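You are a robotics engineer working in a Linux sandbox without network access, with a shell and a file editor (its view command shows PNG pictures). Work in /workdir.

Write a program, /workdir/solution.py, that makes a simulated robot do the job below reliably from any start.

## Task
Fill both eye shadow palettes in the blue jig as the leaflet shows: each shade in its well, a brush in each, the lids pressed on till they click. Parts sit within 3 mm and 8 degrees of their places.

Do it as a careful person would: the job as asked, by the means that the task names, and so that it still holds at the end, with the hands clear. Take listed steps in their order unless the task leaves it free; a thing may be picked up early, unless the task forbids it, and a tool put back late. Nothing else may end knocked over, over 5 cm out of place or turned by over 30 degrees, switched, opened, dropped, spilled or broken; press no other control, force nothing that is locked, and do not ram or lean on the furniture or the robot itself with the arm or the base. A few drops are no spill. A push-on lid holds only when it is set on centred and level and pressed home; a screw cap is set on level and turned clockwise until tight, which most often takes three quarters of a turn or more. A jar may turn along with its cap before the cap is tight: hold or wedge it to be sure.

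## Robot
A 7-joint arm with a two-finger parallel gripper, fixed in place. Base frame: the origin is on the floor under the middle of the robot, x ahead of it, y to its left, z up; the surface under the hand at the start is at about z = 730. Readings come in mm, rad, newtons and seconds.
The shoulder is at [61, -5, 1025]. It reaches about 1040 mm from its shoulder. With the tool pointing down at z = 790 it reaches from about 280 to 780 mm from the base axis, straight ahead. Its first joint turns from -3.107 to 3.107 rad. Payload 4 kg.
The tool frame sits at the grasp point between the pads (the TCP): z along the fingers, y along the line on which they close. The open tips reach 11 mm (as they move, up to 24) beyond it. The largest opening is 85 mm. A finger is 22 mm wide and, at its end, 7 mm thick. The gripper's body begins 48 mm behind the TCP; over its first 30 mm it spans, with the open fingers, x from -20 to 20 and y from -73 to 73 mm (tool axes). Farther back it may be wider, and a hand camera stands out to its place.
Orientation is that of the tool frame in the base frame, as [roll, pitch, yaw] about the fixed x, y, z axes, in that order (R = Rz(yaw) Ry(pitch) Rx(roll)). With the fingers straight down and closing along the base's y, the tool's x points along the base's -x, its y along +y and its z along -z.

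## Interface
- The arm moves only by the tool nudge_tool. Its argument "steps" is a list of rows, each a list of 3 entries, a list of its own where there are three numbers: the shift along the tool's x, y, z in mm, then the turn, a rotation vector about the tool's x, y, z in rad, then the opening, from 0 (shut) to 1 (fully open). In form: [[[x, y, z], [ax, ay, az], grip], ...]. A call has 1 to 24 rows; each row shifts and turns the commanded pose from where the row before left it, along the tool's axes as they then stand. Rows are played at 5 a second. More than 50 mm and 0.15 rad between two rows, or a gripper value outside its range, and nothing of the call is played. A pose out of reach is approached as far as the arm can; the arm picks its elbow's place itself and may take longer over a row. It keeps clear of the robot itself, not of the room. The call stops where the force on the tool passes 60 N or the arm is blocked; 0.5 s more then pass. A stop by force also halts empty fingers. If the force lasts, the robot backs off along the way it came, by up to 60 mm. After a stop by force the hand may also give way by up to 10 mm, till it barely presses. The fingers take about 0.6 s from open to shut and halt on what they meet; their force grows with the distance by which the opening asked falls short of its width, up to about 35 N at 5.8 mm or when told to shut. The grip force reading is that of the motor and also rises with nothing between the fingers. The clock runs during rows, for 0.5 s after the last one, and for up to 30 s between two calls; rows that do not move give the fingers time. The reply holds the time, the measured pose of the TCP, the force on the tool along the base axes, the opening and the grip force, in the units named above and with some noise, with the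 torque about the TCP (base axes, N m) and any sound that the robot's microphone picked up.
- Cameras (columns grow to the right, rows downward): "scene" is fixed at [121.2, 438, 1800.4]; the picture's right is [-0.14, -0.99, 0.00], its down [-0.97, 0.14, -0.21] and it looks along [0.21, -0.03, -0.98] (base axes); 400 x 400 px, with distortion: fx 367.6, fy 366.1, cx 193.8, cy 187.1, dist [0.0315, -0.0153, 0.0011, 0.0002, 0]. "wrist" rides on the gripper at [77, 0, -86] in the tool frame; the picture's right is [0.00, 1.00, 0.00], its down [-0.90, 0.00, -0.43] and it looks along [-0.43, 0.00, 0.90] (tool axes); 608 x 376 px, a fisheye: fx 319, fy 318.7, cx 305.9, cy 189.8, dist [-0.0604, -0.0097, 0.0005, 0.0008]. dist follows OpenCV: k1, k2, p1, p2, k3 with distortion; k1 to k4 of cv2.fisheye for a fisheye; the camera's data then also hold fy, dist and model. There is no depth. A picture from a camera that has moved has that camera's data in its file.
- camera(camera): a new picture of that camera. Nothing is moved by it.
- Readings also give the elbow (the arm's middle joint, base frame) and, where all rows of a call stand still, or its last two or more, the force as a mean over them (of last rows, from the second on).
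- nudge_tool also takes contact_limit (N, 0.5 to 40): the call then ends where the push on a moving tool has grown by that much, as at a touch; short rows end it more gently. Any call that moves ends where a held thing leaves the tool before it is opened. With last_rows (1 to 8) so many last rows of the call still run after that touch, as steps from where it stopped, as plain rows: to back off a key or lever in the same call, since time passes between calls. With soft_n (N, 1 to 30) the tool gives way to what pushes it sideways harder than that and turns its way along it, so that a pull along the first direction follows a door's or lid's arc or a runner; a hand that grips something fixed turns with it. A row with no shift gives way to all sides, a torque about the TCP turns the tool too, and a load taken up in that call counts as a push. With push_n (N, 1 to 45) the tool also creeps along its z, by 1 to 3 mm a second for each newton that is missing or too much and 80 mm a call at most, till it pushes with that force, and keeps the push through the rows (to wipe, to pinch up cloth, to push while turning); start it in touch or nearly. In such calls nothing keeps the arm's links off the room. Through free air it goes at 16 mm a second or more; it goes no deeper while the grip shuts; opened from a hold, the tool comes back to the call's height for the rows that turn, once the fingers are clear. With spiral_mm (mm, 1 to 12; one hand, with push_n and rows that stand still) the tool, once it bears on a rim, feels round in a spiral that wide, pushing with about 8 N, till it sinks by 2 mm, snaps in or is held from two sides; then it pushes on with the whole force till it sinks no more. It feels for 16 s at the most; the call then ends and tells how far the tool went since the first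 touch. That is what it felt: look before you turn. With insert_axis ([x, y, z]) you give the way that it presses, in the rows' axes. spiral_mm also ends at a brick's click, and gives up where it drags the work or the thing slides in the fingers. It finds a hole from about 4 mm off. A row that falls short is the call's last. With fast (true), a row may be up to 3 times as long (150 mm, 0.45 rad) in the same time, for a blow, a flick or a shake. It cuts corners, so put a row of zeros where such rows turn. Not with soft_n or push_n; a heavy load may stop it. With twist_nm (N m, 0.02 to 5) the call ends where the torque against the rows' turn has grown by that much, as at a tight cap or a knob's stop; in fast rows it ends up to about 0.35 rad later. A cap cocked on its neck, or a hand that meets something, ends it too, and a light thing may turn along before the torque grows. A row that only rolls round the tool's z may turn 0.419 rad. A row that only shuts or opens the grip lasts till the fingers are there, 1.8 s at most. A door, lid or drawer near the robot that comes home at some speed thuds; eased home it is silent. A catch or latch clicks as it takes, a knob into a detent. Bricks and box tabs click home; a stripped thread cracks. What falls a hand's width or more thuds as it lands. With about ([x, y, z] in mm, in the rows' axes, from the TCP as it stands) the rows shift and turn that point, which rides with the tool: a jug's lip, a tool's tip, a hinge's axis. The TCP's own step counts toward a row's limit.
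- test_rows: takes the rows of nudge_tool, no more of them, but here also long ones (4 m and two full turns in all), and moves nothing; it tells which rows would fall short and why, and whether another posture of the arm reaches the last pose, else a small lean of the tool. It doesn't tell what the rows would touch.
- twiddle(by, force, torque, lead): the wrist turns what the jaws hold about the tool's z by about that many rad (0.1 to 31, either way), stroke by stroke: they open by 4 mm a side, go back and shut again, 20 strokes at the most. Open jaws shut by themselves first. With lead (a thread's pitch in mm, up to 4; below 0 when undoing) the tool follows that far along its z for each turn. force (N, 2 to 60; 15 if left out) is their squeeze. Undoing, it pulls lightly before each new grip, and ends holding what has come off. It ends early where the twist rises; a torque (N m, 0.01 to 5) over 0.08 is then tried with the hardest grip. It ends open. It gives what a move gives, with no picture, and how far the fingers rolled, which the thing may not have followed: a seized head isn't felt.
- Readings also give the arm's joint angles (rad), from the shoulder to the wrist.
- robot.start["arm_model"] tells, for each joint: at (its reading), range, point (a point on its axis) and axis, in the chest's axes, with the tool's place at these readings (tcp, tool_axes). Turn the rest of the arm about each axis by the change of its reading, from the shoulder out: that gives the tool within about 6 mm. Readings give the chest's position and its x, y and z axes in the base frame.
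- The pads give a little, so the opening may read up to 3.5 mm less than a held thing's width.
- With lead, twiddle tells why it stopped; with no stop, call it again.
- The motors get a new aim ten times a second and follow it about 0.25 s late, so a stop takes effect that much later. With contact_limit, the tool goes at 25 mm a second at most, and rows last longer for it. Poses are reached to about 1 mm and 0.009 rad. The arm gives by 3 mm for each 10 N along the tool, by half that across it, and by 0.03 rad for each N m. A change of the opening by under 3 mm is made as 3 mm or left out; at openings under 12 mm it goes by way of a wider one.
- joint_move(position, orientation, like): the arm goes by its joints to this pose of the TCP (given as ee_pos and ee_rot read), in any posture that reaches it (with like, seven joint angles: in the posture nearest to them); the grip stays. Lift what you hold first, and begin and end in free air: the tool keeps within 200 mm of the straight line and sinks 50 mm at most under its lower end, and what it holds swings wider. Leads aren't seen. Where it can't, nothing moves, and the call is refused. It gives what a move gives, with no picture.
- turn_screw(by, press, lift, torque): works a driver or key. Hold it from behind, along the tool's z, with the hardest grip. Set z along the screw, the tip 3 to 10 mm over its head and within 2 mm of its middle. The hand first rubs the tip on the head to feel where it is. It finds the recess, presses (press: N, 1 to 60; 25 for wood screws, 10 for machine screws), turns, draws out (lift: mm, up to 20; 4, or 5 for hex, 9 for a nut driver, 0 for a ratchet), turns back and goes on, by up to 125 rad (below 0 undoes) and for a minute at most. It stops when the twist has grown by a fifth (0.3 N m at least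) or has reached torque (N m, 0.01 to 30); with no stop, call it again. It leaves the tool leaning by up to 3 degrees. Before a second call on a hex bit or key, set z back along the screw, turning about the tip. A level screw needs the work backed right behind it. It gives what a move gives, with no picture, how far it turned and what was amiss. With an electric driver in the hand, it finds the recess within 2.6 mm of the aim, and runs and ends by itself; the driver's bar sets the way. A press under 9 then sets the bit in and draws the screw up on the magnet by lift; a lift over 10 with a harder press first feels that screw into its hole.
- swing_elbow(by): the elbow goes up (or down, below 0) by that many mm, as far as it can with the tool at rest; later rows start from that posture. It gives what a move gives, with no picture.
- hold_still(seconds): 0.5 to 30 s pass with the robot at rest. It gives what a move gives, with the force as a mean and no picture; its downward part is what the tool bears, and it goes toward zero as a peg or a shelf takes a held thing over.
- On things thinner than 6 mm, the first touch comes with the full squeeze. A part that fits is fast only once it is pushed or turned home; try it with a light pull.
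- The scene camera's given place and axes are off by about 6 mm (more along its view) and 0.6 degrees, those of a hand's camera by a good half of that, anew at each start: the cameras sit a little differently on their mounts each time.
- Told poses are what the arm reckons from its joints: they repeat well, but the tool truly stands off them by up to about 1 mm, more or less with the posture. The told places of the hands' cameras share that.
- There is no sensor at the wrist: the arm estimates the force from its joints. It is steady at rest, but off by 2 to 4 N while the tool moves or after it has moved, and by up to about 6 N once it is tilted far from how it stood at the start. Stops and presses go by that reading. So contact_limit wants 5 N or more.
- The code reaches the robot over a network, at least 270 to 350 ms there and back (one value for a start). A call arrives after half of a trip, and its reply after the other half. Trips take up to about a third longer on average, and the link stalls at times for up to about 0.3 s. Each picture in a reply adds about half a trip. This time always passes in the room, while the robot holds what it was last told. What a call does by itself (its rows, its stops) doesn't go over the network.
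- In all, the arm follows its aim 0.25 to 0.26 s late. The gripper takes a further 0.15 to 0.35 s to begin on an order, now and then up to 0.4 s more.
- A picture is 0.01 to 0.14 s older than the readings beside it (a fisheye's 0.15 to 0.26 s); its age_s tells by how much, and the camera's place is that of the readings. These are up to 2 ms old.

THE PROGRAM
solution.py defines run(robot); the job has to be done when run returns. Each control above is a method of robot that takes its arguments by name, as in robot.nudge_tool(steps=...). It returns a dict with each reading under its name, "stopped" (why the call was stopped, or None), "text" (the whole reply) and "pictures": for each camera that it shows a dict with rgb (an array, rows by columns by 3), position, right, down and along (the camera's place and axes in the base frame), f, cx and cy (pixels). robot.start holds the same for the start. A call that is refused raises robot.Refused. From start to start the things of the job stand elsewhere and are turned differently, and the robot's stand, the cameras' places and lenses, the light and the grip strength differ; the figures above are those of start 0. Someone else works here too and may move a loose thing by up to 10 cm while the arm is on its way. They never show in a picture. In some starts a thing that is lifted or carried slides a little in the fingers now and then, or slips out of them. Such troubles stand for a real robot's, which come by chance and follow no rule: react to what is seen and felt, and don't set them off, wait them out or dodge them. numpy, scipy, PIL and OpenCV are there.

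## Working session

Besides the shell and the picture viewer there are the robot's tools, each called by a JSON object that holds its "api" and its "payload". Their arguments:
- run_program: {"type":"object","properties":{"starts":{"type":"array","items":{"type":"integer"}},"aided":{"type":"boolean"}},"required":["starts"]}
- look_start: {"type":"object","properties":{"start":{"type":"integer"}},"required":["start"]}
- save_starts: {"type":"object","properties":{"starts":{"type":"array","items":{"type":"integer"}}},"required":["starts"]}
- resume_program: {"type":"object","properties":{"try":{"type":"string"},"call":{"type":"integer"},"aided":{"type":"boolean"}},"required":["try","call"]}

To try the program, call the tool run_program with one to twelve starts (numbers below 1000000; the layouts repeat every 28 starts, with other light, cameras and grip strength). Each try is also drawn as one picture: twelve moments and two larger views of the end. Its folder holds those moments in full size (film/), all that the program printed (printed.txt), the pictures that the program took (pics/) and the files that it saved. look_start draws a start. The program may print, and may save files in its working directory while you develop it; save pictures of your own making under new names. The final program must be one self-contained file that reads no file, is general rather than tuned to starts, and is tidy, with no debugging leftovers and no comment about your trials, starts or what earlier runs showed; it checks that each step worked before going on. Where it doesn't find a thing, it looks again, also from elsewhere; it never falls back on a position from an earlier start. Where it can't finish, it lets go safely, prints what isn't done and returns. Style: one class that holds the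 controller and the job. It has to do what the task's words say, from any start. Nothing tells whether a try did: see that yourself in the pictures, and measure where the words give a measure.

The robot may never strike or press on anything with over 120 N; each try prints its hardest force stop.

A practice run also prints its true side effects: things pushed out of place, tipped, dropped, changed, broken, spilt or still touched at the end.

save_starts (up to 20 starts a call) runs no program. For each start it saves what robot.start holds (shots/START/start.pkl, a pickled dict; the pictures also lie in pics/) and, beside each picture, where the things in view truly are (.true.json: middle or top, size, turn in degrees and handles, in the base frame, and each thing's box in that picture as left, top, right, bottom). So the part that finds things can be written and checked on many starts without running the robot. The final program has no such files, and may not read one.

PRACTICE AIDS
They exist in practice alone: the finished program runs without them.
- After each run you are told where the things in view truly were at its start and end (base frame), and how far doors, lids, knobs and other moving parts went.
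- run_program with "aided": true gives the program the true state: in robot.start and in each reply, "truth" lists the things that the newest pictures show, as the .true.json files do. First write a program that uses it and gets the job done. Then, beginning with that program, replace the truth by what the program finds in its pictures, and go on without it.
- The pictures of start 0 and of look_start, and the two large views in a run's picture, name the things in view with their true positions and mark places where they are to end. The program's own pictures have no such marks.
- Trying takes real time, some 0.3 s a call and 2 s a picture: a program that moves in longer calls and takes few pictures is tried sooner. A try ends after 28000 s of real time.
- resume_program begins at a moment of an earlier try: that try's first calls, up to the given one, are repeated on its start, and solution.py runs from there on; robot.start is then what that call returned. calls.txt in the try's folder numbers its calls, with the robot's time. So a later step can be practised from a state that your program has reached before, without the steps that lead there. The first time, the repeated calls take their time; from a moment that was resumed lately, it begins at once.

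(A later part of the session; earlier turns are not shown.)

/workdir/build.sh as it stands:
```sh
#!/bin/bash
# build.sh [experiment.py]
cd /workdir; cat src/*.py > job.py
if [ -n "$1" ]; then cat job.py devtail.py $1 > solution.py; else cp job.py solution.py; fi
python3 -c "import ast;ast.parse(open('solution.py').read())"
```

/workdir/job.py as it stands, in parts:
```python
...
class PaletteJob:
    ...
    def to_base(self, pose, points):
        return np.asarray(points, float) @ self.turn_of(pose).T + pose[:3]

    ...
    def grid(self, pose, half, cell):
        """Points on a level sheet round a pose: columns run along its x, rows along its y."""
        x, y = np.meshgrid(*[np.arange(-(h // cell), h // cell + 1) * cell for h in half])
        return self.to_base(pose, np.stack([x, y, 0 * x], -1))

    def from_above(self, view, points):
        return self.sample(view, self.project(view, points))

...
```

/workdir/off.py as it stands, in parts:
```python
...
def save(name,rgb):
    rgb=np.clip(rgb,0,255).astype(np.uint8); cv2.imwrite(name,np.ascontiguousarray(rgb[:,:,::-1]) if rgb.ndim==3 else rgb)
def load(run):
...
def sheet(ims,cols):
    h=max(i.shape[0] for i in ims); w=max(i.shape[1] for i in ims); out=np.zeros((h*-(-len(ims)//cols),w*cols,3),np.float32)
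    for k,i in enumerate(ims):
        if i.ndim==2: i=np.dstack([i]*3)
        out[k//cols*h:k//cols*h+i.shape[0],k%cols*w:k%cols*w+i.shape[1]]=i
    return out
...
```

```bash
cd /workdir && cat src/50_parts.py
```

```text
    # ------------------------------------------------------------------ finding the parts

    def list_parts(self):
        """The parts in the order of the work. Each one's place is given in the frame of the jig or its case.

        bite is how far above its underside the finger tips take a part. astray marks one that doesn't lie flat on
        the table and capsized a pan that lies on its face. last is where a part was lost, and shunned lists the
        headings at which a finger met something.
        """
        def part(name, kind, half, height, bite, place, case=None, colour=None):
            return SimpleNamespace(name=name, kind=kind, half=half, height=height, bite=bite, place=place,
                                   case=case, colour=colour, pose=None, astray=False, capsized=False, last=None,
                                   shunned=[], tries=0, done=False)

        cases, pans, brushes, lids = [], [], [], []
        for colour, (nest, shades) in LEAFLET.items():
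            case = part(f"{colour} case", "case", CASE_HALF, DECK, 1.4, (0, nest, JIG_THICK), colour=colour)
            cases.append(case)
            pans += [part(f"{shade} pan", "pan", (PAN_RADIUS, PAN_RADIUS), PAN_HEIGHT, 3.8,
                          ((well - 2.5) * WELL_PITCH, WELL_Y, WELL_FLOOR), case, shade)
                     for well, shade in enumerate(shades)]
            brushes.append(part(f"brush of the {colour} case", "brush", BRUSH_HALF, 2 * BRUSH_HALF[1], 0.2,
                                (0, SLOT_Y, SLOT_FLOOR), case))
            lids.append(part(f"lid of the {colour} case", "lid", CASE_HALF, LID_HEIGHT, 3.0, (0, 0, LEDGE), case))
        return cases + pans + brushes + lids

    def candidates(self, part, chart, anywhere):
        """The places in a chart that look most like a part: a list of (score, pose)."""
        light, hue = self.split(chart.tone)
        half, rim, count = part.half, 0.0, 3
        if part.capsized:
            inside, half = np.clip(light / 0.5 + 0.6, 0, 1) * (hue < 0.15), (10.0, 10.0)
        elif part.kind == "pan":
            inside = self.likeness(chart.tone, SHADES[part.colour], 0.15, shadow=0.4 if anywhere else 0.15)
            inside *= np.clip(np.abs(chart.tone).max(-1) / 0.15, 0, 1) ** 2
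            half, count = (10.0, 10.0), 3 if anywhere else 6
        elif part.kind == "case":
            inside = np.clip(light / 0.25 if part.colour == "white" else -light / 0.6, 0, 1) * (hue < 0.15)
        elif part.kind == "brush":
            inside, half = self.likeness(chart.tone, HANDLE_COLOUR, 0.3, 0.1), (HANDLE_END, 3.0)
        else:
            inside, rim = np.clip(ndimage.white_tophat(chart.tone @ GOLD, 8) / 0.15 - 0.3, 0, 1), 3.0
        outside = (1 - inside) * (0.6 + 0.4 * self.likeness(chart.tone, (1, 1, 1), 0.2, 0.1))
        inside, outside = np.where(chart.seen, inside, 0.3), np.where(chart.seen, outside, 0.5)
        found = self.best_places(inside, outside, chart.points, half, rim, count)
        if part.kind == "pan" and anywhere:
            # On something of its own colour a pan shows only by its rim.
            found += self.best_places(1 - inside, inside, chart.points, (PAN_RADIUS - 0.5,) * 2, 0.8, 2)
        if part.kind == "case":
            found += [(score, pose + HALF_TURN) for score, pose in found]
        return found

    def brush_outline(self, eye):
        """The two sides of the handle and both ends of both ferrules."""
        radius = BRUSH_HALF[1]
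        facing = np.arctan2(eye[1], eye[2] - radius)
        edges = []
        for sign in (-1, 1):
            x = np.linspace(4 - HANDLE_END, HANDLE_END - 4, 26)
            angle = np.full_like(x, facing + sign * 1.55)
            edges.append((np.c_[x, radius * np.sin(angle), radius * (1 + np.cos(angle))],
                          np.tile([-sign, 0.0, 0.0], (len(x), 1)), SALMON))
            angle = facing + np.linspace(-0.6, 0.6, 5)
            for x, tint in ((HANDLE_END, -GOLD), (FERRULE_END, GOLD)):
                edges.append((np.c_[np.full(5, sign * x), radius * np.sin(angle), radius * (1 + np.cos(angle))],
                              sign * np.c_[np.zeros(5), np.cos(angle), -np.sin(angle)], tint))
        return edges

    def outline_of(self, part):
        """A function that gives a part's edges as seen from an eye, each with the tint that falls across it."""
        def pan(_):
            if part.capsized:
                return [self.circle(0, 0, PAN_HEIGHT, PAN_RADIUS, 72) + (np.zeros(3),)]
            shade = np.array(SHADES[part.colour])
            hue = shade - shade.mean()
            tint = 1.4 * hue / np.linalg.norm(hue)
            tint = {"black": -LIGHT, "brown": (tint - LIGHT) / 2, "grey": np.zeros(3)}.get(part.colour, tint)
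            return [self.circle(0, 0, PAN_HEIGHT, POWDER_RADIUS, 72) + (tint,)]

        def case(eye):
            tint = (LIGHT if part.colour == "white" else -LIGHT) - BLUE
            walls = self.box_outline(CASE_HALF, [(0, 0), (0, LEDGE), (-DECK_INSET, DECK)], eye, 5)
            points, directions = self.box_outline(SLOT_HALF, [(0, DECK)], eye, 2, spacing=6)
            wells = [self.circle(x * WELL_PITCH, WELL_Y, DECK, WELL_RADIUS, 20) for x in np.arange(-2.5, 3)]
            return [walls + (tint,), (points + [0, SLOT_Y, 0], directions, -LIGHT)] + [
                well + (-LIGHT,) for well in wells]

        def lid(eye):
            return [self.box_outline(CASE_HALF, [(0, 0), (0, SKIRT_HEIGHT)], eye, 5) + (GOLD,)]

        return {"pan": pan, "case": case, "lid": lid, "brush": self.brush_outline}[part.kind]

    def fit_part(self, part, views, pose, slack, reaches=(10, 5, 3, 2)):
        """Fit a part from several starts round a pose; the best pose and the share of its outline that matched."""
        starts = [pose]
        if part.kind != "pan":
            starts += [pose + np.r_[x * self.unit(pose[5]), 0, 0, 0] for x in (-7, 7)]
            if slack[2] > 1:
                starts += [start - np.r_[5 * UP, 0, 0, 0] for start in starts]
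        elif slack[3] > 0.2:
            starts += [pose + np.r_[3 * UP, 0.6 * self.unit(way)] for way in np.arange(6) * np.pi / 3]
        best, best_share = pose, 0.0
        for start in starts:
            fitted, share = self.fit(views, self.outline_of(part), start, slack, reaches)
            if share > best_share + 0.02:
                best, best_share = fitted, share
            if best_share > 0.92:
                break
        return best, best_share

    def face_tones(self, views, pose):
        """The tone of the middle of a pan's face, in each of the views that show it."""
        middle = self.to_base(pose, PAN_HEIGHT * UP)
        points = self.grid(np.r_[middle, 0, 0, 0], (150, 150), 3)
        disc = np.linalg.norm(points - middle, axis=-1) < 7
        found = [self.tones(view, points) for view in views]
        return np.array([np.median(tone[disc & seen], 0) for tone, seen in found if (disc & seen).any()])

    def can_be(self, pan, views, pose):
        """Whether a match can be this pan: it has the right shade and isn't sunk into the table or a case."""
        tones = self.face_tones(views, pose)
        rim = self.to_base(pose, self.circle(0, 0, 0, PAN_RADIUS, 12)[0])
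        cases = [part.pose for part in self.parts if part.kind == "case" and part.pose is not None]
        if not len(tones) or rim[:, 2].min() < self.table - 4 or any(
                (np.abs(self.to_local(case, rim)) < [*CASE_HALF, WELL_FLOOR - 2]).all(1).any() for case in cases):
            return False
        # A bare underside has no hue; from some side it is brighter than grey powder, from some darker than cream.
        light, hue = self.split(tones)
        bare = np.median(hue) < 0.06 and light.max() > 0
        if pan.capsized:
            return bare and np.hypot(*pose[3:5]) < 0.75
        likes = {name: self.likeness(np.median(tones, 0), colour, shadow=0.4) for name, colour in SHADES.items()}
        capsized = pan.last is not None and bare and light.min() < 0.3
        return likes[pan.colour] == max(*likes.values(), 0.2) and not capsized

    def spot(self, part, chart, views, level, near=None, anywhere=False):
        """The best match for a part in a chart, apart from the known parts of its kind: (merit, pose or None).

        The part lies flat at the level; with anywhere, only near that level and maybe askew. near is a pose
        where it is expected.
        """
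        pan = part.kind == "pan"
        slack = np.array([5, 5, 0, 0, 0, 0 if pan else 0.06], float)
        if anywhere:
            slack[2:5] = 5, 0 if part.kind == "brush" else 0.3, 0.3 if pan else 0.1
        others = [other.pose[:3] for other in self.parts
                  if other is not part and other.kind == part.kind and other.pose is not None]
        guesses = self.candidates(part, chart, anywhere) + ([] if near is None else [(0.5, near.copy())])
        least_share = 0.72 if pan and anywhere else 0.6 if pan and near is not None else 0.4
        best, best_merit = None, 0.0
        for score, guess in guesses:
            guess[2] = level
            showing = [view for view in views if self.from_above(view, self.grid(guess, part.half, 9))[1].mean() > 0.5]
            if score < (0.1 if anywhere else 0.25) or len(showing) <= anywhere or (
                    self.to_tall is not None and self.read_map(self.to_tall, guess[None, :3])[0] < 16):
                continue
            showing.sort(key=lambda view: np.linalg.norm(view.origin - guess[:3]))
            pose, share = self.fit_part(part, showing[:3], guess, slack)
            if (share < least_share or pan and not self.can_be(part, showing[:3], pose)
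                    or any(np.linalg.norm(pose[:3] - other) < (7 if pan and not part.capsized else 20) for other in others)):
                continue
            merit = share + (0.2 * score if anywhere else score - 0.2 * (self.room(pose[:3], level, part) < 0))
            if near is not None and not anywhere:
                merit -= np.linalg.norm(pose[:2] - near[:2]) / 300
            if merit > best_merit:
                best, best_merit = pose, merit
        return best_merit, best

    def survey(self, views=(), shift=0.0):
        """Look all over the table for the parts whose place isn't known; map what is in the way. Returns the views."""
        self.rise_to(170)
        self.gap = FULL_GAP
        views = list(views) + [self.look_from(x + shift, y - abs(shift) / 2, 200, turn) for x, y, turn in (
            (-130, -70, np.pi), (-170, 70, np.pi), (0, 0, -np.pi / 2), (130, -90, 0), (200, 70, 0))]
        chart = self.chart(views, self.jig, (660, 400), 2)
        # The grey pan is easily taken for a shadow, so it is sought among what all else leaves over.
        for part in sorted(self.parts, key=lambda part: part.colour == "grey"):
            if part.colour == "grey" and self.to_tall is None:
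                self.map_table(chart)
            if part.pose is None:
                part.pose = self.spot(part, chart, views, self.table + BRUSH_REST * (part.kind == "brush"))[1]
                part.astray = False
        return views

    def look_round(self, centre):
        """Three pictures of a spot from different sides."""
        self.rise_to(110)
        self.gap = FULL_GAP
        x, y, turn = np.mgrid[-150:151:25, -150:151:25, -0.6:0.61:0.2].reshape(3, -1)
        points = np.c_[centre[0] + x, centre[1] + y, np.full_like(x, self.table + 110)]
        views = []
        for heading in sorted(self.bearing(centre) - np.pi + np.array([-2.0, 0.0, 2.0]),
                              reverse=bool(self.heading > self.bearing(centre) - np.pi)):
            poses = np.c_[points, heading + turn, 0 * x]
            best = poses[np.argmin(self.hazard(poses) + np.hypot(x, y) / 40 + 3 * np.abs(turn))]
            self.travel(best[:3], *best[3:])
            views.append(self.look())
        return views

    def spot_anywhere(self, part, views, centre):
        """The best match for a part round a spot, whatever it may lie on, or None."""
        goal = self.goal_of(part)
        matches = []
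        for level in self.table + np.array([0.0, 9.0, 18.0]):
            for view in views:
                chart = self.chart([view], np.r_[centre[:2], level], (140 + part.half[0],) * 2,
                                   1 if part.kind == "pan" else 2)
                matches.append(self.spot(part, chart, views, level, goal if abs(goal[2] - level) < 4.5 else None, True))
        return max(matches, key=lambda match: match[0])[1]

    def spot_standing(self, pan, views):
        """The pose of a pan that stands on its edge on the table, from the view that shows its face best, or None."""
        best, best_share = None, 0.75
        for view in views:
            chart = self.chart([view], np.r_[view.tcp[:2], self.table + PAN_RADIUS - PAN_HEIGHT], (220, 220), 2)
            face = self.likeness(chart.tone, SHADES[pan.colour], 0.15, 0.25, shadow=0.7)
            face *= chart.seen & (np.abs(chart.tone).max(-1) > 0.2) & (self.free_room(chart.points, pan) > 0)
            for score, guess in self.best_places(face, 1 - face, chart.points, (4, 4), count=4):
                toward = np.arctan2(*(view.origin - guess[:3])[1::-1])
                for yaw in toward + np.linspace(-1.2, 1.2, 7) if score > 0.45 else ():
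                    start = np.r_[guess[:3] - PAN_HEIGHT * self.unit(yaw), 0, np.pi / 2, yaw]
                    pose, share = self.fit([view], self.outline_of(pan), start, [5, 5, 0, 0, 0, 0.3], (6, 4, 2, 2))
                    if (share > best_share and self.to_local(pose, view.origin)[2] > 40
                            and self.room(self.to_base(pose, PAN_HEIGHT / 2 * UP), self.table, pan) > 2):
                        best, best_share = pose, share
        return best

    def look_for(self, part, centre):
        """Look for a part round a spot; notes its pose, or None, and how it lies. Returns the views."""
        views = self.look_round(centre)
        part.capsized, part.astray = False, True
        part.pose = self.spot_anywhere(part, views, centre)
        if part.kind == "pan" and part.pose is None:
            part.capsized = True
            part.pose = self.spot_anywhere(part, views, centre)
        if part.pose is not None and self.room(part.pose[:3], self.table, part) > 0:
            for level in (self.table, self.table + BRUSH_REST)[:1 + (part.kind == "brush")]:
                if self.unevenness(part, level) < 2.5:
                    part.pose[2:5], part.astray = (level, 0, 0), part.capsized
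        return views

    def unevenness(self, part, level):
        """How far a part's underside is off a level, at the most."""
        return abs(part.pose[2] - level) + np.hypot(*(part.half * np.sin(part.pose[[4, 3]])))

    def search(self, part):
        """Find a part anew: round where it was lost, on the jig, then all over the table."""
        views = []
        for centre in () if part.last is None else (part.last, self.jig):
            views += self.look_for(part, centre)
            if part.pose is not None and part.astray and np.linalg.norm(part.pose[:2] - centre[:2]) > 50:
                self.look_for(part, part.pose)
            if part.pose is not None:
                return
        lost_pan = part.kind == "pan" and part.last is not None
        part.capsized = lost_pan and part.tries % 2 == 1
        views += self.survey(shift=40 * (part.tries % 3 - 1))
        if lost_pan and part.pose is not None:
            views += self.look_for(part, part.pose)
        if lost_pan and part.pose is None:
            part.pose, part.astray, part.capsized = self.spot_standing(part, views), True, False
        if part.pose is None:
            raise RuntimeError("it was not found")

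    def map_table(self, chart):
        """Note the brush rest, and map the distances to the table's edge and to the tall things on it."""
        brushes = [part.pose for part in self.parts if part.kind == "brush" and part.pose is not None]
        if brushes:
            self.rest = np.r_[np.mean(brushes, 0)[:3], brushes[0][3:]]
        patches = ndimage.label(ndimage.binary_opening(chart.seen & ~chart.odd, iterations=4))[0]
        bare = patches == np.bincount(patches[patches > 0]).argmax()
        top = cv2.fillConvexPoly(np.zeros(bare.shape, np.uint8), cv2.convexHull(cv2.findNonZero(bare.view(np.uint8))), 1)
        self.to_edge = 2 * ndimage.distance_transform_edt(top)
        tall = chart.odd & (self.to_edge > 12) & (self.room(chart.points, self.table) > 14)
        blobs = ndimage.label(ndimage.binary_opening(tall, iterations=2))[0]
        self.to_tall = 2 * ndimage.distance_transform_edt((blobs == 0) | (np.bincount(blobs.ravel())[blobs] < 500))
```

```bash
cd /workdir && cat src/60_plan.py src/70_work.py
```

```text
    # ------------------------------------------------------------------ keeping clear

    def room(self, points, level, ignore=None):
        """How far points are from the flat things whose tops lie above a level."""
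        things = [(self.jig, JIG_HALF, JIG_THICK)]
        things += [(np.r_[self.to_base(self.jig, [x, y, 0]), self.jig[3:]], BRACKET_HALF, BRACKET_HEIGHT)
                   for x in (-BRACKET_X, BRACKET_X) for y in (-NEST_Y, NEST_Y)]
        things += [(part.pose, part.half, part.height) for part in self.parts
                   if part is not ignore and part.pose is not None]
        if self.rest is not None and (ignore is None or ignore.kind != "brush"):
            things.append((self.rest, (55, 32), 4))
        room = np.full(points.shape[:-1], 200.0)
        for pose, half, height in things:
            if pose[2] + height > level:
                local = np.abs(self.to_local(pose * [1, 1, 1, 0, 0, 1], points)[..., :2])
                out = np.linalg.norm(local, axis=-1) - half[0] if half[0] == half[1] else np.linalg.norm(
                    np.maximum(local - half, 0), axis=-1) + np.minimum((local - half).max(-1), 0)
                room = np.minimum(room, out)
        return room

    def read_map(self, distances, points):
        """The values of a map of the table under some points."""
        local = self.to_local(self.jig, points)
        cells = [local[..., 1 - axis] / 2 + size // 2 for axis, size in enumerate(distances.shape)]
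        return ndimage.map_coordinates(distances, cells, order=1, mode="nearest")

    def free_room(self, points, ignore):
        """How much bare table there is round points, well away from the tall things."""
        return np.min([self.room(points, self.table, ignore), self.read_map(self.to_edge, points),
                       self.read_map(self.to_tall, points) - 40], 0)

    def hazard(self, poses):
        """A cost for each hand pose [x, y, z, heading, lean] that is near something tall or near the arm's limits."""
        points, headings, leans = poses[:, :3], poses[:, 3], poses[:, 4]
        balls = HAND_BALLS
        if self.held is not None and self.held.part.half[0] > 50:
            balls = np.vstack([balls] + [np.r_[self.held.offset + x * self.held.turn[:, 0], self.held.part.half[1]]
                                         for x in np.linspace(-0.85, 0.85, 5) * self.held.part.half[0]])
        spots = points[:, None] + np.einsum("nij,bj->nbi", self.hand_axes(headings, leans), balls[:, :3])
        near = np.clip(balls[:, 3] + 8 - self.read_map(self.to_tall, spots), 0, 60)
        twist = np.abs(headings - self.bearing(points) + np.pi) - (np.pi - 0.4)
        return (((near / 12) ** 2).sum(1) + (np.maximum(twist, 0) / 0.03) ** 2
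                + (np.maximum(self.stretch(points, headings, leans) - ARM_SPAN, 0) / 2) ** 2)

    def travel(self, point, heading, lean):
        """Cross the table to a pose, by way of the point and with the turn where they are safest."""
        if self.to_tall is None:
            self.go(point, heading, lean)
            return
        start, goal = np.r_[self.aim, self.heading, self.lean], np.r_[point, heading, lean]
        routes = [[start, goal]]
        for x in range(-300, 301, 60):
            for y in range(-100, 101, 50):
                via = np.r_[self.to_base(self.jig, [x, y, 0])[:2], max(start[2], goal[2])]
                before, after = np.r_[via, start[3:]], np.r_[via, goal[3:]]
                routes += [[start, before, goal], [start, after, goal], [start, before, after, goal]]
        costs = []
        for route in routes:
            cost = len(route) / 2
            for first, last in zip(route, route[1:]):
                length = np.linalg.norm((last - first) * [1, 1, 1, 100, 200])
                cost += length / 100 * (1 + 3 * self.hazard(np.linspace(first, last, 16)).mean())
            costs.append(cost)
        for pose in routes[int(np.argmin(costs))][1:]:
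            self.go(pose[:3], *pose[3:])

    def plan_grip(self, part):
        """The best hand pose for taking a part where it lies, with the opening for it.

        A grip that is askew or far off the middle is rough: it only serves to lay the part where it is easier to take.
        """
        width = 2 * part.half[1]
        if part.kind == "pan":
            ways = [(heading, 0.0, 0.0) for heading in self.jig[5] + np.arange(24) * np.pi / 12]
        else:
            aside = 0.0 if part.kind == "brush" else 10.0
            ways = [(part.pose[5] + flip, skew, back) for flip in (0, np.pi)
                    for skew in (0.0, -0.2, 0.2, -0.4, 0.4) for back in (aside, -0.3 * part.half[0], -0.6 * part.half[0])]
        yaws, skews, backs, leans = np.array([way + (lean,) for way in ways for lean in 0.08 * np.arange(-8, 4)]).T
        headings = self.unwind(yaws + skews, part.pose)
        axes = self.hand_axes(headings, leans)
        normal = self.turn_of(part.pose)[:, 2]
        middles = part.pose[:3] - backs[:, None] * (self.unit(yaws).T - np.outer(normal @ self.unit(yaws), UP))
        bank = np.abs(axes[..., 1] @ normal)
        edge, slant = np.clip(25 * leans, -7, 7), np.abs(leans)
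        bites = part.bite - 4 * slant - part.astray * (2 + part.half[1] * bank + 6 * (1 - normal[2]))
        heights = np.maximum(bites, self.table + 1.4 - middles[:, 2]) + (FINGER_HALF - np.abs(edge)) * np.sin(slant)
        points = middles + heights[:, None] * UP - edge[:, None] * axes[..., 0] - self.tip_length(width) * axes[..., 2]
        spans = (width + 2 * FINGER_HALF * np.abs(np.sin(skews))) / np.cos(skews)
        tips = [middles + x * self.unit(headings).T + side * (spans[:, None] / 2 + y) * axes[..., 1]
                for x in (-13, 0, 13) for y in (2, 2 + FINGER_THICK) for side in (-1, 1)]
        room = self.room(np.array(tips), part.pose[2] + part.bite, part).min(0)
        rough = (skews != 0) | (backs < 0) | part.astray
        costs = (self.hazard(np.c_[points, headings, leans]) + np.maximum(10 - room, 0) ** 2 / 8
                 + 20 * np.maximum(1 - room, 0) + 12 * rough + 10 * np.abs(skews) + 10 * slant + 40 * bank
                 + sum(15 * np.cos(headings - heading) ** 16 for heading in part.shunned)
                 + np.maximum(-backs, 0) / 30 + 0.15 * np.abs(headings - self.unwind(self.jig[5], self.jig)))
        best = int(np.argmin(costs))
        return SimpleNamespace(point=points[best], heading=headings[best], lean=leans[best], rough=bool(rough[best]),
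                               gap=min(spans[best] + 2 * np.clip(room[best] / 2 + 2, 2.5, 6), FULL_GAP))

    def leaning_room(self, middles):
        """For pans at some places: the best headings for turning them over, and what those cost."""
        headings = self.bearing(middles) - np.pi + np.array([-1.8, -1.5, -1.2, 1.2, 1.5, 1.8])[:, None]
        costs = [np.maximum(30 - self.room(middles + 40 * self.unit(row).T, self.table + 9), 0) ** 2 / 10
                 + sum(self.hazard(np.c_[middles - back * self.hand_axes(row, 0 * row + lean)[..., 2], row, 0 * row + lean])
                       for lean, back in zip(QUARTER_TURN, (20, 90))) for row in headings]
        return np.choose(np.argmin(costs, 0), headings), np.min(costs, 0)

    def free_place(self, part):
        """A pose on the bare table, well within reach, where the held part can be laid down and taken again."""
        x, y = np.mgrid[-330:331:15, -180:181:15].reshape(2, -1)
        middles = self.to_base(self.jig, np.c_[x, y, 0 * x])
        rim = np.array([(a * part.half[0], b * part.half[1], 0) for a in np.linspace(-1, 1, 9) for b in (-1, 0, 1)])
        points = middles[:, None] + rim @ self.turn_of(self.jig).T
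        room = self.free_room(points, part).min(1)
        far = np.linalg.norm((middles - self.shoulder)[:, :2], axis=1)
        costs = (np.maximum(35 - room, 0) ** 2 / 10 + np.maximum(np.abs(far - 520) - 130, 0)
                 + np.linalg.norm(middles - self.tcp, axis=1) / 50)
        if part.capsized:
            costs += self.leaning_room(middles)[1]
        return np.r_[middles[np.argmin(costs)], 0, 0, self.jig[5]]

    # ------------------------------------------------------------------ taking and placing

    def goal_of(self, part):
        frame = self.jig if part.case is None else part.case.pose
        return np.r_[self.to_base(frame, part.place), 0, 0, frame[5]]

    def sits(self, part, tolerance):
        """Whether a part's pose is that of its place."""
        goal = self.goal_of(part)
        turn = 0 if part.kind == "pan" else self.wrap(part.pose[5] - goal[5], np.pi * (1 + (part.kind == "case")))
        return (np.linalg.norm(part.pose[:2] - goal[:2]) < tolerance and abs(turn) * part.half[0] < tolerance
                and self.unevenness(part, goal[2]) < tolerance and not part.capsized)

    def note_grip(self, part):
        """Keep a part's pose as it lies in the hand."""
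        self.held = SimpleNamespace(part=part, offset=(part.pose[:3] - self.tcp) @ self.axes,
                                    turn=self.axes.T @ self.turn_of(part.pose))

    def held_pose(self):
        return np.r_[self.tcp + self.axes @ self.held.offset,
                     Rotation.from_matrix(self.axes @ self.held.turn).as_euler("xyz")]

    def hand_for(self, pose):
        """The hand's point, heading and lean that bring the held part to a pose."""
        heading, lean = self.heading_and_lean(self.turn_of(pose) @ self.held.turn.T, 0.0)
        lean = np.clip(lean, -MOST_LEAN, MOST_LEAN)
        point = pose[:3] - self.hand_axes(heading, lean) @ self.held.offset
        return point, self.unwind(heading, point), lean

    def easier_way_round(self, pose):
        """Of a pose and its half turn, the one that the arm brings the held part to more easily."""
        poses = [pose, pose + HALF_TURN]
        hands = np.array([np.r_[self.hand_for(option)] for option in poses])
        twist = np.abs(hands[:, 3] - self.unwind(self.jig[5], self.jig))
        return poses[int(np.argmin(self.hazard(hands) + twist))]

    def holding(self):
        return self.held is not None and self.opening > self.gap + 3

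    def check_grip(self):
        if not self.holding():
            raise RuntimeError("it is not in the fingers")

    def approach(self, part):
        """Bring the open hand over a part, looking for it anew till it is where it was thought to be."""
        for _ in range(4):
            grip = self.plan_grip(part)
            long = part.kind != "pan"
            above = grip.point + (50 if long else 26) * UP - (12 if long else 0) * self.unit(grip.heading)
            self.rise_to(above[2] - self.table)
            self.gap = min(grip.gap + 6, FULL_GAP)
            self.travel(self.within_reach(above, grip.heading, grip.lean), grip.heading, grip.lean)
            if part.astray:
                return grip
            view = self.look()
            expected = part.pose
            chart = self.chart([view], expected, (130 + part.half[0],) * 2, 2)
            pose = self.spot(part, chart, [view], expected[2], expected)[1]
            if pose is None:
                raise RuntimeError("it is no longer where it was")
            part.pose = pose
            better = self.plan_grip(part)
            if np.linalg.norm(pose[:2] - expected[:2]) < 12 and (
                    not long or abs(self.wrap(pose[5] - expected[5], np.pi)) < 0.2):
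                if np.linalg.norm(better.point - grip.point) > 12 or abs(better.heading - grip.heading) > 0.3:
                    self.travel(better.point + (self.aim[2] - better.point[2]) * UP, better.heading, better.lean)
                return better
        raise RuntimeError("it could not be seen clearly")

    def pick(self, part):
        """Take a part and lift it to the carrying height. Tells whether the grip is a rough one."""
        grip = self.approach(part)
        width = 2 * part.half[1]
        self.gap = grip.gap
        self.go(grip.point + (part.height + (16 if part.astray else 3)) * UP, grip.heading, grip.lean, rest=3)
        self.trim(0.8)
        touched = self.feel_down(grip.point, 7.0, 1.2 if part.astray else 2.0)
        if not touched and self.tcp[2] - grip.point[2] > 0.5:
            self.trim(0.8)
            touched = self.feel_down(grip.point, 7.0)
        if touched:
            if self.tcp[2] - grip.point[2] > 1.5:
                part.shunned.append(grip.heading)
                if not part.astray:
                    raise RuntimeError("a finger landed on something")
            self.go(self.aim + (0.8 + self.tip_length(width) - self.tip_length(grip.gap)) * UP)
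        self.set_gap(width - 12)
        # The pads square the part up and centre it between them.
        tips = self.tcp + self.tip_length(width) * self.axes[:, 2]
        yaw = self.heading if part.kind == "pan" else part.pose[5]
        along = (part.pose[:3] - tips) @ self.unit(yaw)
        yaw += self.wrap(self.heading - yaw, np.pi)
        pitch = np.arcsin(self.turn_of(part.pose)[:, 2] @ self.unit(yaw))
        part.pose = np.r_[(tips + along * self.unit(yaw))[:2], part.pose[2], 0, pitch, yaw]
        self.note_grip(part)
        self.check_grip()
        self.go(self.aim + (CARRY_HEIGHT[part.kind] + (0 if part.astray else self.table - part.pose[2])) * UP)
        self.check_grip()
        return grip.rough

    def carry(self, pose):
        """Bring the held part over a pose."""
        self.travel(*self.hand_for(np.r_[pose[:2], self.table + CARRY_HEIGHT[self.held.part.kind], pose[3:]]))
        self.check_grip()

    def let_go(self):
        """Open a little and rise clear."""
        part, self.held = self.held.part, None
        self.set_gap(max(self.opening, 2 * part.half[1]) + 7)
        self.go(self.aim + (28 if part.kind == "pan" else 50) * UP)

    def lay_aside(self):
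        """Lay the held part on the bare table."""
        part = self.held.part
        pose = self.easier_way_round(self.free_place(part))
        self.carry(pose)
        self.go(self.aim - (CARRY_HEIGHT[part.kind] - 20) * UP)
        self.feel_down(self.aim - 28 * UP, step=1.2)
        self.check_grip()
        part.pose, part.astray, part.shunned = pose, False, []
        self.let_go()

    def turn_over(self, pan):
        """Give a pan two quarter turns; in between it stands on its edge between the open fingers."""
        spot = pan.pose[:3].copy()
        heading = self.leaning_room(spot[None])[0][0]
        first, last = QUARTER_TURN
        width = 2 * PAN_RADIUS
        point = spot + 2 * self.unit(heading) + 4.5 * UP - self.tip_length(width) * self.hand_axes(heading, first)[:, 2]
        self.gap = width + 10
        self.travel(point + 30 * UP, heading, first)
        for middle in (PAN_HEIGHT / 2, PAN_RADIUS):
            self.settle(point + 8 * UP, heading, first)
            self.feel_down(point)
            self.set_gap(width - 12)
            self.note_grip(pan)
            self.check_grip()
            self.go(self.aim + 18 * UP)
            self.lean_about(spot + (middle + 18) * UP, last)
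            self.check_grip()
            self.feel_down(self.aim - 24 * UP)
            self.held = None
            self.set_gap(width + 6)
            self.go(self.aim + 3 * UP)
            self.lean_about(self.aim + self.tip_length(width) * self.aim_axes[:, 2], first)
        pan.pose, pan.last = None, spot

    def measure_grip(self):
        """See how the part lies in the fingers."""
        part = self.held.part
        slack = {"pan": [2, 2, 0.3, 0.01, 0.05, 0], "brush": [3, 3, 0.5, 0, 0.05, 0.03]}.get(
            part.kind, [4, 4, 3, 0, 0.05, 0.03])
        pose, share = self.fit_part(part, [self.look()], self.held_pose(), slack, (12, 6, 3, 2))
        self.check_grip()
        if share < 0.45:
            raise RuntimeError("it is not seen in the fingers")
        part.pose = pose
        self.note_grip(part)

    def place(self, part):
        """Lower the held part into its place and let go."""
        goal = self.goal_of(part)
        if part.kind != "case":
            goal = self.easier_way_round(goal)
        self.carry(goal)
        for x, y in FEELING_ROUND:
            self.measure_grip()
            point, heading, lean = self.hand_for(np.r_[self.to_base(goal, [x, y, 0]), goal[3:]])
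            if part.kind == "brush":
                # The fingers have no room beside the pans, so they let the brush go just above them.
                tips = point[2] - self.tip_length(self.opening) * np.cos(lean) - FINGER_HALF * abs(np.sin(lean))
                self.settle(point + (part.case.pose[2] + WELL_FLOOR + PAN_HEIGHT + 1.2 - tips) * UP, heading, lean)
                break
            self.settle(point + (LEAD_IN[part.kind] + 3.5) * UP, heading, lean)
            self.feel_down(point - 4 * UP)
            self.check_grip()
            if self.tcp[2] - point[2] < LEAD_IN[part.kind] - 1.5:
                break
            self.go(self.aim + 14 * UP)
        else:
            raise RuntimeError("it does not go into its place")
        part.pose = goal
        self.let_go()

    def check_place(self, part, view):
        """Measure a part where it belongs and tell whether it sits there."""
        slack = [2, 2, 0, 0.1, 0.1, 0] if part.kind == "pan" else [2, 2, 0, 0, 0, 0.02]
        part.pose, share = self.fit_part(part, [view], self.goal_of(part), slack, (8, 4, 2, 2))
        return share > 0.5 and self.sits(part, 1.8 if part.kind == "case" else 2.3)

    def press_lid(self, lid):
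        """Press a lid home with the shut fingers, harder each time, till it clicks."""
        above = self.goal_of(lid)[:3] + (LID_HEIGHT + self.tip_length(0) + 10) * UP
        heading = self.unwind(self.heading, above)
        self.gap = 0.0
        self.travel(above + 25 * UP, heading, 0.0)
        self.go(above)
        self.feel_down(above - 16 * UP)
        if self.tcp[2] < above[2] - 6.5:
            for force in (24, 36, 45):
                if not self.clicked:
                    self.move(self.aim, rest=8, push_n=force)
            if not self.clicked:
                self.move(self.aim - 3 * UP, step=0.5, rest=3)
        self.move(self.aim + 90 * UP, step=30, rest=4)
        self.trim(1.0)

    # ------------------------------------------------------------------ the job

    def check_filling(self, case):
        """Look at both halves of a case; what doesn't sit in it is to be done again. Tells whether all does."""
        self.rise_to(70)
        self.gap = FULL_GAP
        views = [self.look_from(x, case.place[1], 70, 0) for x in (-105, -15)]
        filling = [part for part in self.parts if part.case is case and part.kind != "lid"]
        for part in filling:
            if not any(self.check_place(part, view) for view in views):
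                part.done, part.pose, part.last = False, None, self.goal_of(part)
        return all(part.done for part in filling)

    def bring(self, part):
        """One try at getting a part into its place."""
        if part.pose is None:
            self.search(part)
        if not self.sits(part, 2.6):
            if part.kind == "lid" and part.tries == 1 and not self.check_filling(part.case):
                return
            self.clicked = False
            if self.pick(part):
                self.lay_aside()
                if part.capsized:
                    self.turn_over(part)
                return
            self.place(part)
            if not self.check_place(part, self.look()):
                raise RuntimeError("it does not sit in its place")
        if part.kind == "lid":
            self.press_lid(part)
            if not self.clicked:
                part.astray = True
                self.pick(part)
                self.lay_aside()
                self.check_filling(part.case)
                return
        part.pose[2:5] = self.goal_of(part)[2:5]
        part.done = True

    def recover(self, part):
        """After a failed step: lay down what is still held, or note where the part was lost, and rise clear."""
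        self.come_to_rest()
        if self.holding():
            try:
                self.rise_to(65)
                self.lay_aside()
                return
            except RuntimeError:
                if self.holding():
                    self.feel_down(np.r_[self.aim[:2], self.table + 20], step=2.0)
        if self.held is not None or part.pose is not None:
            part.last = part.pose if self.held is None else self.held_pose()
        self.held = part.pose = None
        self.set_gap(max(self.opening + 7, self.gap))
        self.move(np.r_[self.aim[:2], max(self.aim[2], self.table + 80)])

    def next_part(self):
        """The first part that is still to be done and for which all is ready."""
        for part in self.parts:
            before = [other for other in self.parts if other is part.case
                      or part.kind == "lid" and other.case is part.case and other is not part]
            if not part.done and part.tries < MOST_TRIES and all(other.done for other in before):
                return part
        return None

    def set_up(self):
        """Find the jig and the parts; tells whether that worked."""
        for _ in range(3):
            try:
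                self.find_jig()
                self.survey(self.calibrate())
                return True
            except RuntimeError as trouble:
                print(f"Setting up: {trouble}.")
                self.move(np.r_[self.aim[:2], max(self.aim[2], self.table + 200)])
        return False

    def run(self):
        ready = self.set_up()
        while ready and (part := self.next_part()):
            part.tries += 1
            try:
                self.bring(part)
            except RuntimeError as trouble:
                print(f"The {part.name}: {trouble}.")
                self.recover(part)
        self.move(np.r_[self.aim[:2], max(self.aim[2], self.table + 150)])
        self.set_gap(FULL_GAP)
        left = [part.name for part in self.parts if not part.done]
        print(f"Not done: {', '.join(left)}." if left else "Both palettes are filled and shut.")


def run(robot):
    PaletteJob(robot).run()
```

```bash
cd /workdir && cat devtail.py exp3.py; cat ed.py; cat st.py; ls; ls runs | tail -30
```

```text
# ---- development only
import pickle, time
class Dev(PaletteJob):
    def __init__(s, robot):
        s.log=[]; s.tag=''; s.trace=open('trace.txt','w')
        super().__init__(robot)
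    def say(s,*a):
        print(*[np.round(x,2).tolist() if isinstance(x,(np.ndarray,float,np.floating)) else x for x in a],file=s.trace); s.trace.flush()
    def look(s):
        import inspect
        cam=s.robot.camera
        def spy(**k):
            r=cam(**k); s.truth=r.get('truth'); return r
        rob=s.robot; s.robot=SimpleNamespace(camera=spy,hold_still=rob.hold_still)
        try: v=super().look()
        finally: s.robot=rob
        v.tag=s.tag or '<'.join(f.function for f in inspect.stack()[1:4]); v.truth=s.truth; v.part=getattr(s,'cur',None); v.poses={p.name:None if p.pose is None else p.pose.copy() for p in s.parts}; v.held=None if s.held is None else s.held_pose(); v.index=len(s.log); s.log.append(v); s.say('LOOK',v.index,v.tag); return v
    def move(s,point,*a,**k):
        why=super().move(point,*a,**k); r=s.reply
        s.say('  mv',r['t'],np.array(point,float),'h',np.degrees(s.heading),'l',s.lean,'err',s.tcp-point,np.degrees(np.subtract(s.heading_and_lean(s.axes,s.heading),(s.heading,s.lean))),'F',r['force'],'o',r['opening'],r['gripper_force'],'q',np.array(r['joint angles']),(why or '')[:70],[l for l in r['text'].split('\n') if 'heard' in l] or '')
        return why
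    def fit_part(s,part,views,pose,*a,**k):
        p,sh=super().fit_part(part,views,pose,*a,**k)
        if not getattr(s,'quiet',0): s.say('  fit',[v.index for v in views],part.kind,p[:3],np.degrees(p[3:]),'moved',(p-pose)[:3],'share',sh)
        return p,sh
    def dump(s):
        out=[]
        for v in s.log:
            d=dict(vars(v)); d['rgb']=cv2.imencode('.png',v.rgb.astype(np.uint8))[1]; d['seen']=None; out.append(d)
        pickle.dump(dict(views=out,state={k:getattr(s,k,None) for k in ('mount','jig','table','shoulder','parts','rest','to_tall','to_edge')}),open('log.pkl','wb'))
    def look_for(s,p,c):
        s.quiet=1
        try: r=super().look_for(p,c)
        finally: s.quiet=0
        s.say('NOTE look_for',len(s.log)-3,None if p.pose is None else np.r_[p.pose[:3],np.degrees(p.pose[3:])].round().astype(int).tolist(),'CAPS' if p.capsized else 'astray' if p.astray else ''); return r
    def recover(s,p):
        import sys
        s.say('FAIL',sys.exc_info()[1]); super().recover(p)
    def survey(s,*a,**k):
        s.quiet=1
        try: r=super().survey(*a,**k)
        finally: s.quiet=0
        s.say('SURVEY missing',[p.name for p in s.parts if p.pose is None]); return r
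    def press_lid(s,p):
        super().press_lid(p); s.say('NOTE click',s.clicked)
    def bring(s,p):
        s.cur=p.name; s.say('BRING',p.name); return super().bring(p)
    def plan_grip(s,p):
        g=super().plan_grip(p); s.say('  grip',g.point,np.degrees(g.heading),g.lean,g.gap,g.rough); return g
def run(robot):
    s=Dev(robot)
    try: s.run()
    finally: s.dump()
def sub(p,*pairs):
    p='/workdir/'+p; t=open(p).read()
    for a,b in pairs:
        assert a in t,(p,a); t=t.replace(a,b)
    open(p,'w').write(t)
def cut(p,a,b,new):
    p='/workdir/'+p; t=open(p).read(); i=t.index(a); j=t.index(b,i) if b else len(t); open(p,'w').write(t[:i]+new+t[j:])
#!/usr/bin/env python3
# st.py RUN: one line per try of a part that shows something unusual (-a: all)
import sys,re
ALL='-a' in sys.argv
for r in [a for a in sys.argv[1:] if a!='-a']:
    print('==',r); line=''; tag=''; odd=False
    def out():
        if line and (ALL or odd): print(line[:420])
    for l in open(f'/workdir/runs/{r}/trace.txt'):
        n=lambda s:[float(x) for x in re.findall(r'-?\d+\.?\d*(?:e-?\d+)?',s)]
        if l.startswith('BRING'):
            out(); odd=False; nm=0
            line=l[6:].strip().replace(' of the','').replace(' case','C').replace(' pan','')[:12].ljust(12)
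        elif l.startswith('LOOK'): tag=l.split()[2].split('<')[0]; idx=l.split()[1]; par=l
        elif l.startswith(('FAIL','SURVEY','NOTE')):
            if 'missing []' not in l and 'click True' not in l or 'BRING' in l: odd=True
            line+=' !'+l.strip().replace('NOTE ','').replace(', ',',')[:64]
        elif l.startswith('  fit') and line and tag not in('approach',):
            a=n(l.split(']',1)[1]); big=max(abs(a[6]),abs(a[7]))>1.4 or abs(a[8])>2 or a[9]<0.7
            if 'check_filling' in par and (not big or a[9]==0): continue
            if tag[0]=='m': nm+=1
            odd|=big or nm>1
            line+=f" {tag[:1]}{idx}({a[6]:.1f},{a[7]:.1f},{a[8]:.1f} t{a[3]:.0f},{a[4]:.0f} s{a[9]:.2f})"
        elif l.startswith('  grip') and line:
            a=n(l); g=f" l{a[4]:.2f}{'R' if 'True' in l else ''}"
            if (abs(a[4])>0.01 or 'True' in l) and g not in line: line+=g; odd|='True' in l
        elif 'stopped in' in l and line: line+=' T%.1f'%n(l.split('err')[1])[2]
    out()
__pycache__
build.sh
dev.py
devtail.py
dr.py
ed.py
exp1.py
exp2.py
exp3.py
exp4.py
exp5.py
exp6.py
exp7.py
geo.py
job.py
off.py
pics
runs
shots
solution.py
src
st.py
start0
tmp
tr.sh
011_start0
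012_start13
012_start16
012_start3
012_start9
013_start16
013_start3
013_start9
014_start13
014_start13r
014_start2
014_start2r
015_start5
015_start6
015_start7
015_start9
016_start32
016_start36
016_start38
016_start39
016_start40
016_start40r
016_start42
017_start40
018_start3
018_start40
019_start5
019_start9
020_start0
020_start1
```

```bash
cd /workdir && cat off.py tmp/t8.py; ls shots; python3 - <<'E'
import json,glob
f=sorted(glob.glob('shots/0/**/*.true.json',recursive=True)); print(f)
d=json.load(open(f[0]))
for t in (d if isinstance(d,list) else d.get('things',d)): print(str(t)[:260])
E
```

```text
import sys; sys.path.insert(0,'/workdir')
import pickle, glob, time, numpy as np, cv2
from types import SimpleNamespace
import job
from job import *
np.set_printoptions(precision=2,suppress=True,linewidth=200)
def save(name,rgb):
    rgb=np.clip(rgb,0,255).astype(np.uint8); cv2.imwrite(name,np.ascontiguousarray(rgb[:,:,::-1]) if rgb.ndim==3 else rgb)
def load(run):
    d=pickle.load(open(f'/workdir/runs/{run}/log.pkl','rb'))
    s=PaletteJob(SimpleNamespace(start=pickle.load(open('/workdir/shots/0/start.pkl','rb'))))
    for k,v in d['state'].items():
        if v is not None: setattr(s,k,v)
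    V=[]
    for v in d['views']:
        v=SimpleNamespace(**v); v.rgb=cv2.imdecode(v.rgb,1).astype(np.float32); v.seen=np.ones(v.rgb.shape[:2],np.uint8)
        s.place_camera(v,s.mount); s.mask_hand(v); V.append(v)
    return s,V
def sheet(ims,cols):
    h=max(i.shape[0] for i in ims); w=max(i.shape[1] for i in ims); out=np.zeros((h*-(-len(ims)//cols),w*cols,3),np.float32)
    for k,i in enumerate(ims):
        if i.ndim==2: i=np.dstack([i]*3)
        out[k//cols*h:k//cols*h+i.shape[0],k%cols*w:k%cols*w+i.shape[1]]=i
    return out
def up(v): return v.rgb[::-1,::-1]
import sys; sys.path.insert(0,'/workdir')
from off import *
ims=[]
for r in sys.argv[1:]:
    s,V=load(r); it=iter(V[7:12]); s.look_from=lambda *a:next(it); s.rise_to=lambda h:None
    s.parts=s.list_parts(); s.to_tall=s.rest=None
    t0=time.time(); s.survey(V[1:7]); T={}
    for v in V[:12]:
        for t in v.truth: T.setdefault(t['name'].replace(' eye shadow',' pan').replace('palette ','').replace('double-ended ',''),[]).append(t['centre'][:2])
    out=[]
    for p in s.parts:
        if p.pose is None: out.append(p.name+' MISSING'); continue
        key=p.kind if p.kind in('lid','brush') else p.name
        e=min(np.hypot(*(np.array(T[key])-p.pose[:2]).T)) if key in T else 0
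        g=s.plan_grip(p)
        if p.kind=='case':
            yaw=[t['yaw'] for v in V[:12] for t in v.truth if t['name'].startswith(p.colour+' pal')][0]; d=np.degrees(s.wrap(p.pose[5]-np.radians(yaw)))
            if abs(d)>1.5: out.append(f'{p.name} YAW {d:.0f}')
        if p.kind=='lid': out.append('lid%s'%s.to_local(s.jig,p.pose[:3])[:2].round().astype(int))
        if e>2.5 or g.lean<0 or g.rough or g.gap<2*p.half[1]+8: out.append(f"{p.name.replace(' of the','').replace(' case','').replace(' pan','')} e{e:.0f} l{g.lean:.2f} g{g.gap:.0f}"+(' ROUGH' if g.rough else '')+' hz%.0f'%s.hazard(np.r_[g.point,g.heading,g.lean][None])[0])
    print(r[4:],'%.0fs'%(time.time()-t0),' | '.join(out))
    im=np.dstack([np.minimum(s.to_tall*3,255),np.minimum(s.to_edge*8,255),0*s.to_tall]).astype(np.uint8).copy()
    for p in s.parts:
        if p.pose is None: continue
        box=s.to_local(s.jig,s.to_base(p.pose,np.array([(a*p.half[0],b*p.half[1],0) for a,b in((1,1),(1,-1),(-1,-1),(-1,1))])))
        cv2.polylines(im,[(box[:,:2]/2+[330,200]).round().astype(np.int32)],True,(255,255,255) if p.colour=='grey' else (0,0,255),2)
    ims.append(cv2.resize(im[::-1],None,fx=.5,fy=.5,interpolation=cv2.INTER_AREA))
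save('tmp/a.png',sheet(ims,4))
0
1
10
11
12
13
14
15
16
17
18
19
2
3
4
5
6
7
8
9
['shots/0/pics/000_scene.true.json', 'shots/0/pics/000_wrist.true.json']
{'name': 'white palette case', 'centre': [121.0, 548.0, 735.0], 'size': [192.0, 56.0, 10.0], 'yaw': -42.0, 'tilt': 0, 'foot_top_z': [730.0, 740.0], 'box': [121, 238, 177, 308]}
{'name': 'cream eye shadow', 'centre': [493.0, 300.0, 734.0], 'size': [26.0, 26.0, 8.0], 'yaw': 163.0, 'tilt': 0, 'foot_top_z': [730.0, 738.0], 'box': [214, 130, 223, 139]}
{'name': 'gold eye shadow', 'centre': [533.0, 546.0, 734.0], 'size': [26.0, 26.0, 8.0], 'yaw': -15.0, 'tilt': 0, 'foot_top_z': [730.0, 738.0], 'box': [130, 127, 140, 137]}
{'name': 'orange eye shadow', 'centre': [436.0, 285.0, 734.0], 'size': [26.0, 26.0, 8.0], 'yaw': 40.0, 'tilt': 0, 'foot_top_z': [730.0, 738.0], 'box': [222, 148, 231, 156]}
{'name': 'pink eye shadow', 'centre': [431.0, 219.0, 734.0], 'size': [26.0, 26.0, 8.0], 'yaw': 176.0, 'tilt': 0, 'foot_top_z': [730.0, 738.0], 'box': [244, 146, 254, 155]}
{'name': 'red eye shadow', 'centre': [552.0, 94.0, 734.0], 'size': [26.0, 26.0, 8.0], 'yaw': 138.0, 'tilt': 0, 'foot_top_z': [730.0, 738.0]}
{'name': 'brown eye shadow', 'centre': [555.0, 188.0, 734.0], 'size': [26.0, 26.0, 8.0], 'yaw': 127.0, 'tilt': 0, 'foot_top_z': [730.0, 738.0], 'box': [248, 107, 257, 115]}
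{'name': 'double-ended brush', 'centre': [291.0, 330.0, 743.0], 'size': [130.0, 8.0, 8.0], 'yaw': -50.0, 'tilt': 11, 'foot_top_z': [738.0, 748.0], 'box': [203, 185, 234, 218]}
{'name': 'black palette case', 'centre': [174.0, 624.0, 735.0], 'size': [192.0, 56.0, 10.0], 'yaw': -44.0, 'tilt': 0, 'foot_top_z': [730.0, 740.0], 'box': [90, 223, 149, 292]}
{'name': 'grey eye shadow', 'centre': [555.0, 335.0, 734.0], 'size': [26.0, 26.0, 8.0], 'yaw': -44.0, 'tilt': 0, 'foot_top_z': [730.0, 738.0], 'box': [200, 112, 208, 121]}
{'name': 'green eye shadow', 'centre': [781.0, 329.0, 734.0], 'size': [26.0, 26.0, 8.0], 'yaw': 177.0, 'tilt': 0, 'foot_top_z': [730.0, 738.0], 'box': [192, 46, 200, 54]}
{'name': 'teal eye shadow', 'centre': [585.0, 482.0, 734.0], 'size': [26.0, 26.0, 8.0], 'yaw': -103.0, 'tilt': 0, 'foot_top_z': [730.0, 738.0], 'box': [150, 109, 159, 118]}
{'name': 'blue eye shadow', 'centre': [628.0, 352.0, 734.0], 'size': [26.0, 26.0, 8.0], 'yaw': -74.0, 'tilt': 0, 'foot_top_z': [730.0, 738.0], 'box': [191, 91, 200, 100]}
{'name': 'purple eye shadow', 'centre': [404.0, 647.0, 734.0], 'size': [26.0, 26.0, 8.0], 'yaw': 103.0, 'tilt': 0, 'foot_top_z': [730.0, 738.0], 'box': [100, 173, 110, 183]}
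{'name': 'black eye shadow', 'centre': [474.0, 613.0, 734.0], 'size': [26.0, 26.0, 8.0], 'yaw': -159.0, 'tilt': 0, 'foot_top_z': [730.0, 738.0], 'box': [110, 149, 119, 158]}
{'name': 'double-ended brush', 'centre': [322.0, 355.0, 743.0], 'size': [130.0, 8.0, 8.0], 'yaw': -50.0, 'tilt': 11, 'foot_top_z': [738.0, 748.0], 'box': [193, 175, 224, 208]}
```

View /workdir/start0/pics/000_wrist.png

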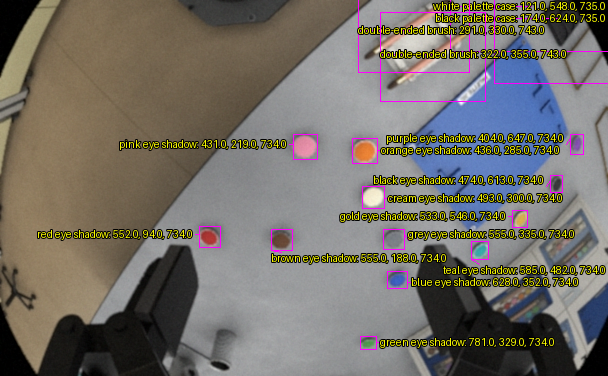

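```bash
cd /workdir && ./build.sh && ls runs | tr '\n' ' '; cat > tmp/l1.py <<'E'
import sys; sys.path.insert(0,'/workdir')
from off import *
ims=[]
for r in sys.argv[1:]:
    s,V=load(r)
    pts=s.grid(np.r_[s.to_base(s.jig,[0,60,0.5]),0,0,s.jig[5]],(600,380),1.5)
    cols,seen=zip(*[s.from_above(v,pts) for v in V[1:12]])
    w=np.array(seen)*np.array([(1e5/np.sum((pts-v.origin)**2,-1))**8 for v in V[1:12]])
    im=(np.array(cols)*w[...,None]).sum(0)/(w.sum(0)[...,None]+1e-30)
    ims.append(im[::-1])
save('tmp/a.png',sheet(ims,2))
E
python3 tmp/l1.py 015_start5 015_start6 015_start7 016_start38
```

```text
002_start8 003_start8 004_start8 005_start8 006_start0 006_start13 006_start3 006_start9 007_start1 007_start13 007_start16 007_start2 007_start4 007_start5 007_start6 007_start7 008_start1 009_start1 010_start0 010_start16 010_start3 010_start9 011_start0 012_start13 012_start16 012_start3 012_start9 013_start16 013_start3 013_start9 014_start13 014_start13r 014_start2 014_start2r 015_start5 015_start6 015_start7 015_start9 016_start32 016_start36 016_start38 016_start39 016_start40 016_start40r 016_start42 017_start40 018_start3 018_start40 019_start5 019_start9 020_start0 020_start1 
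```

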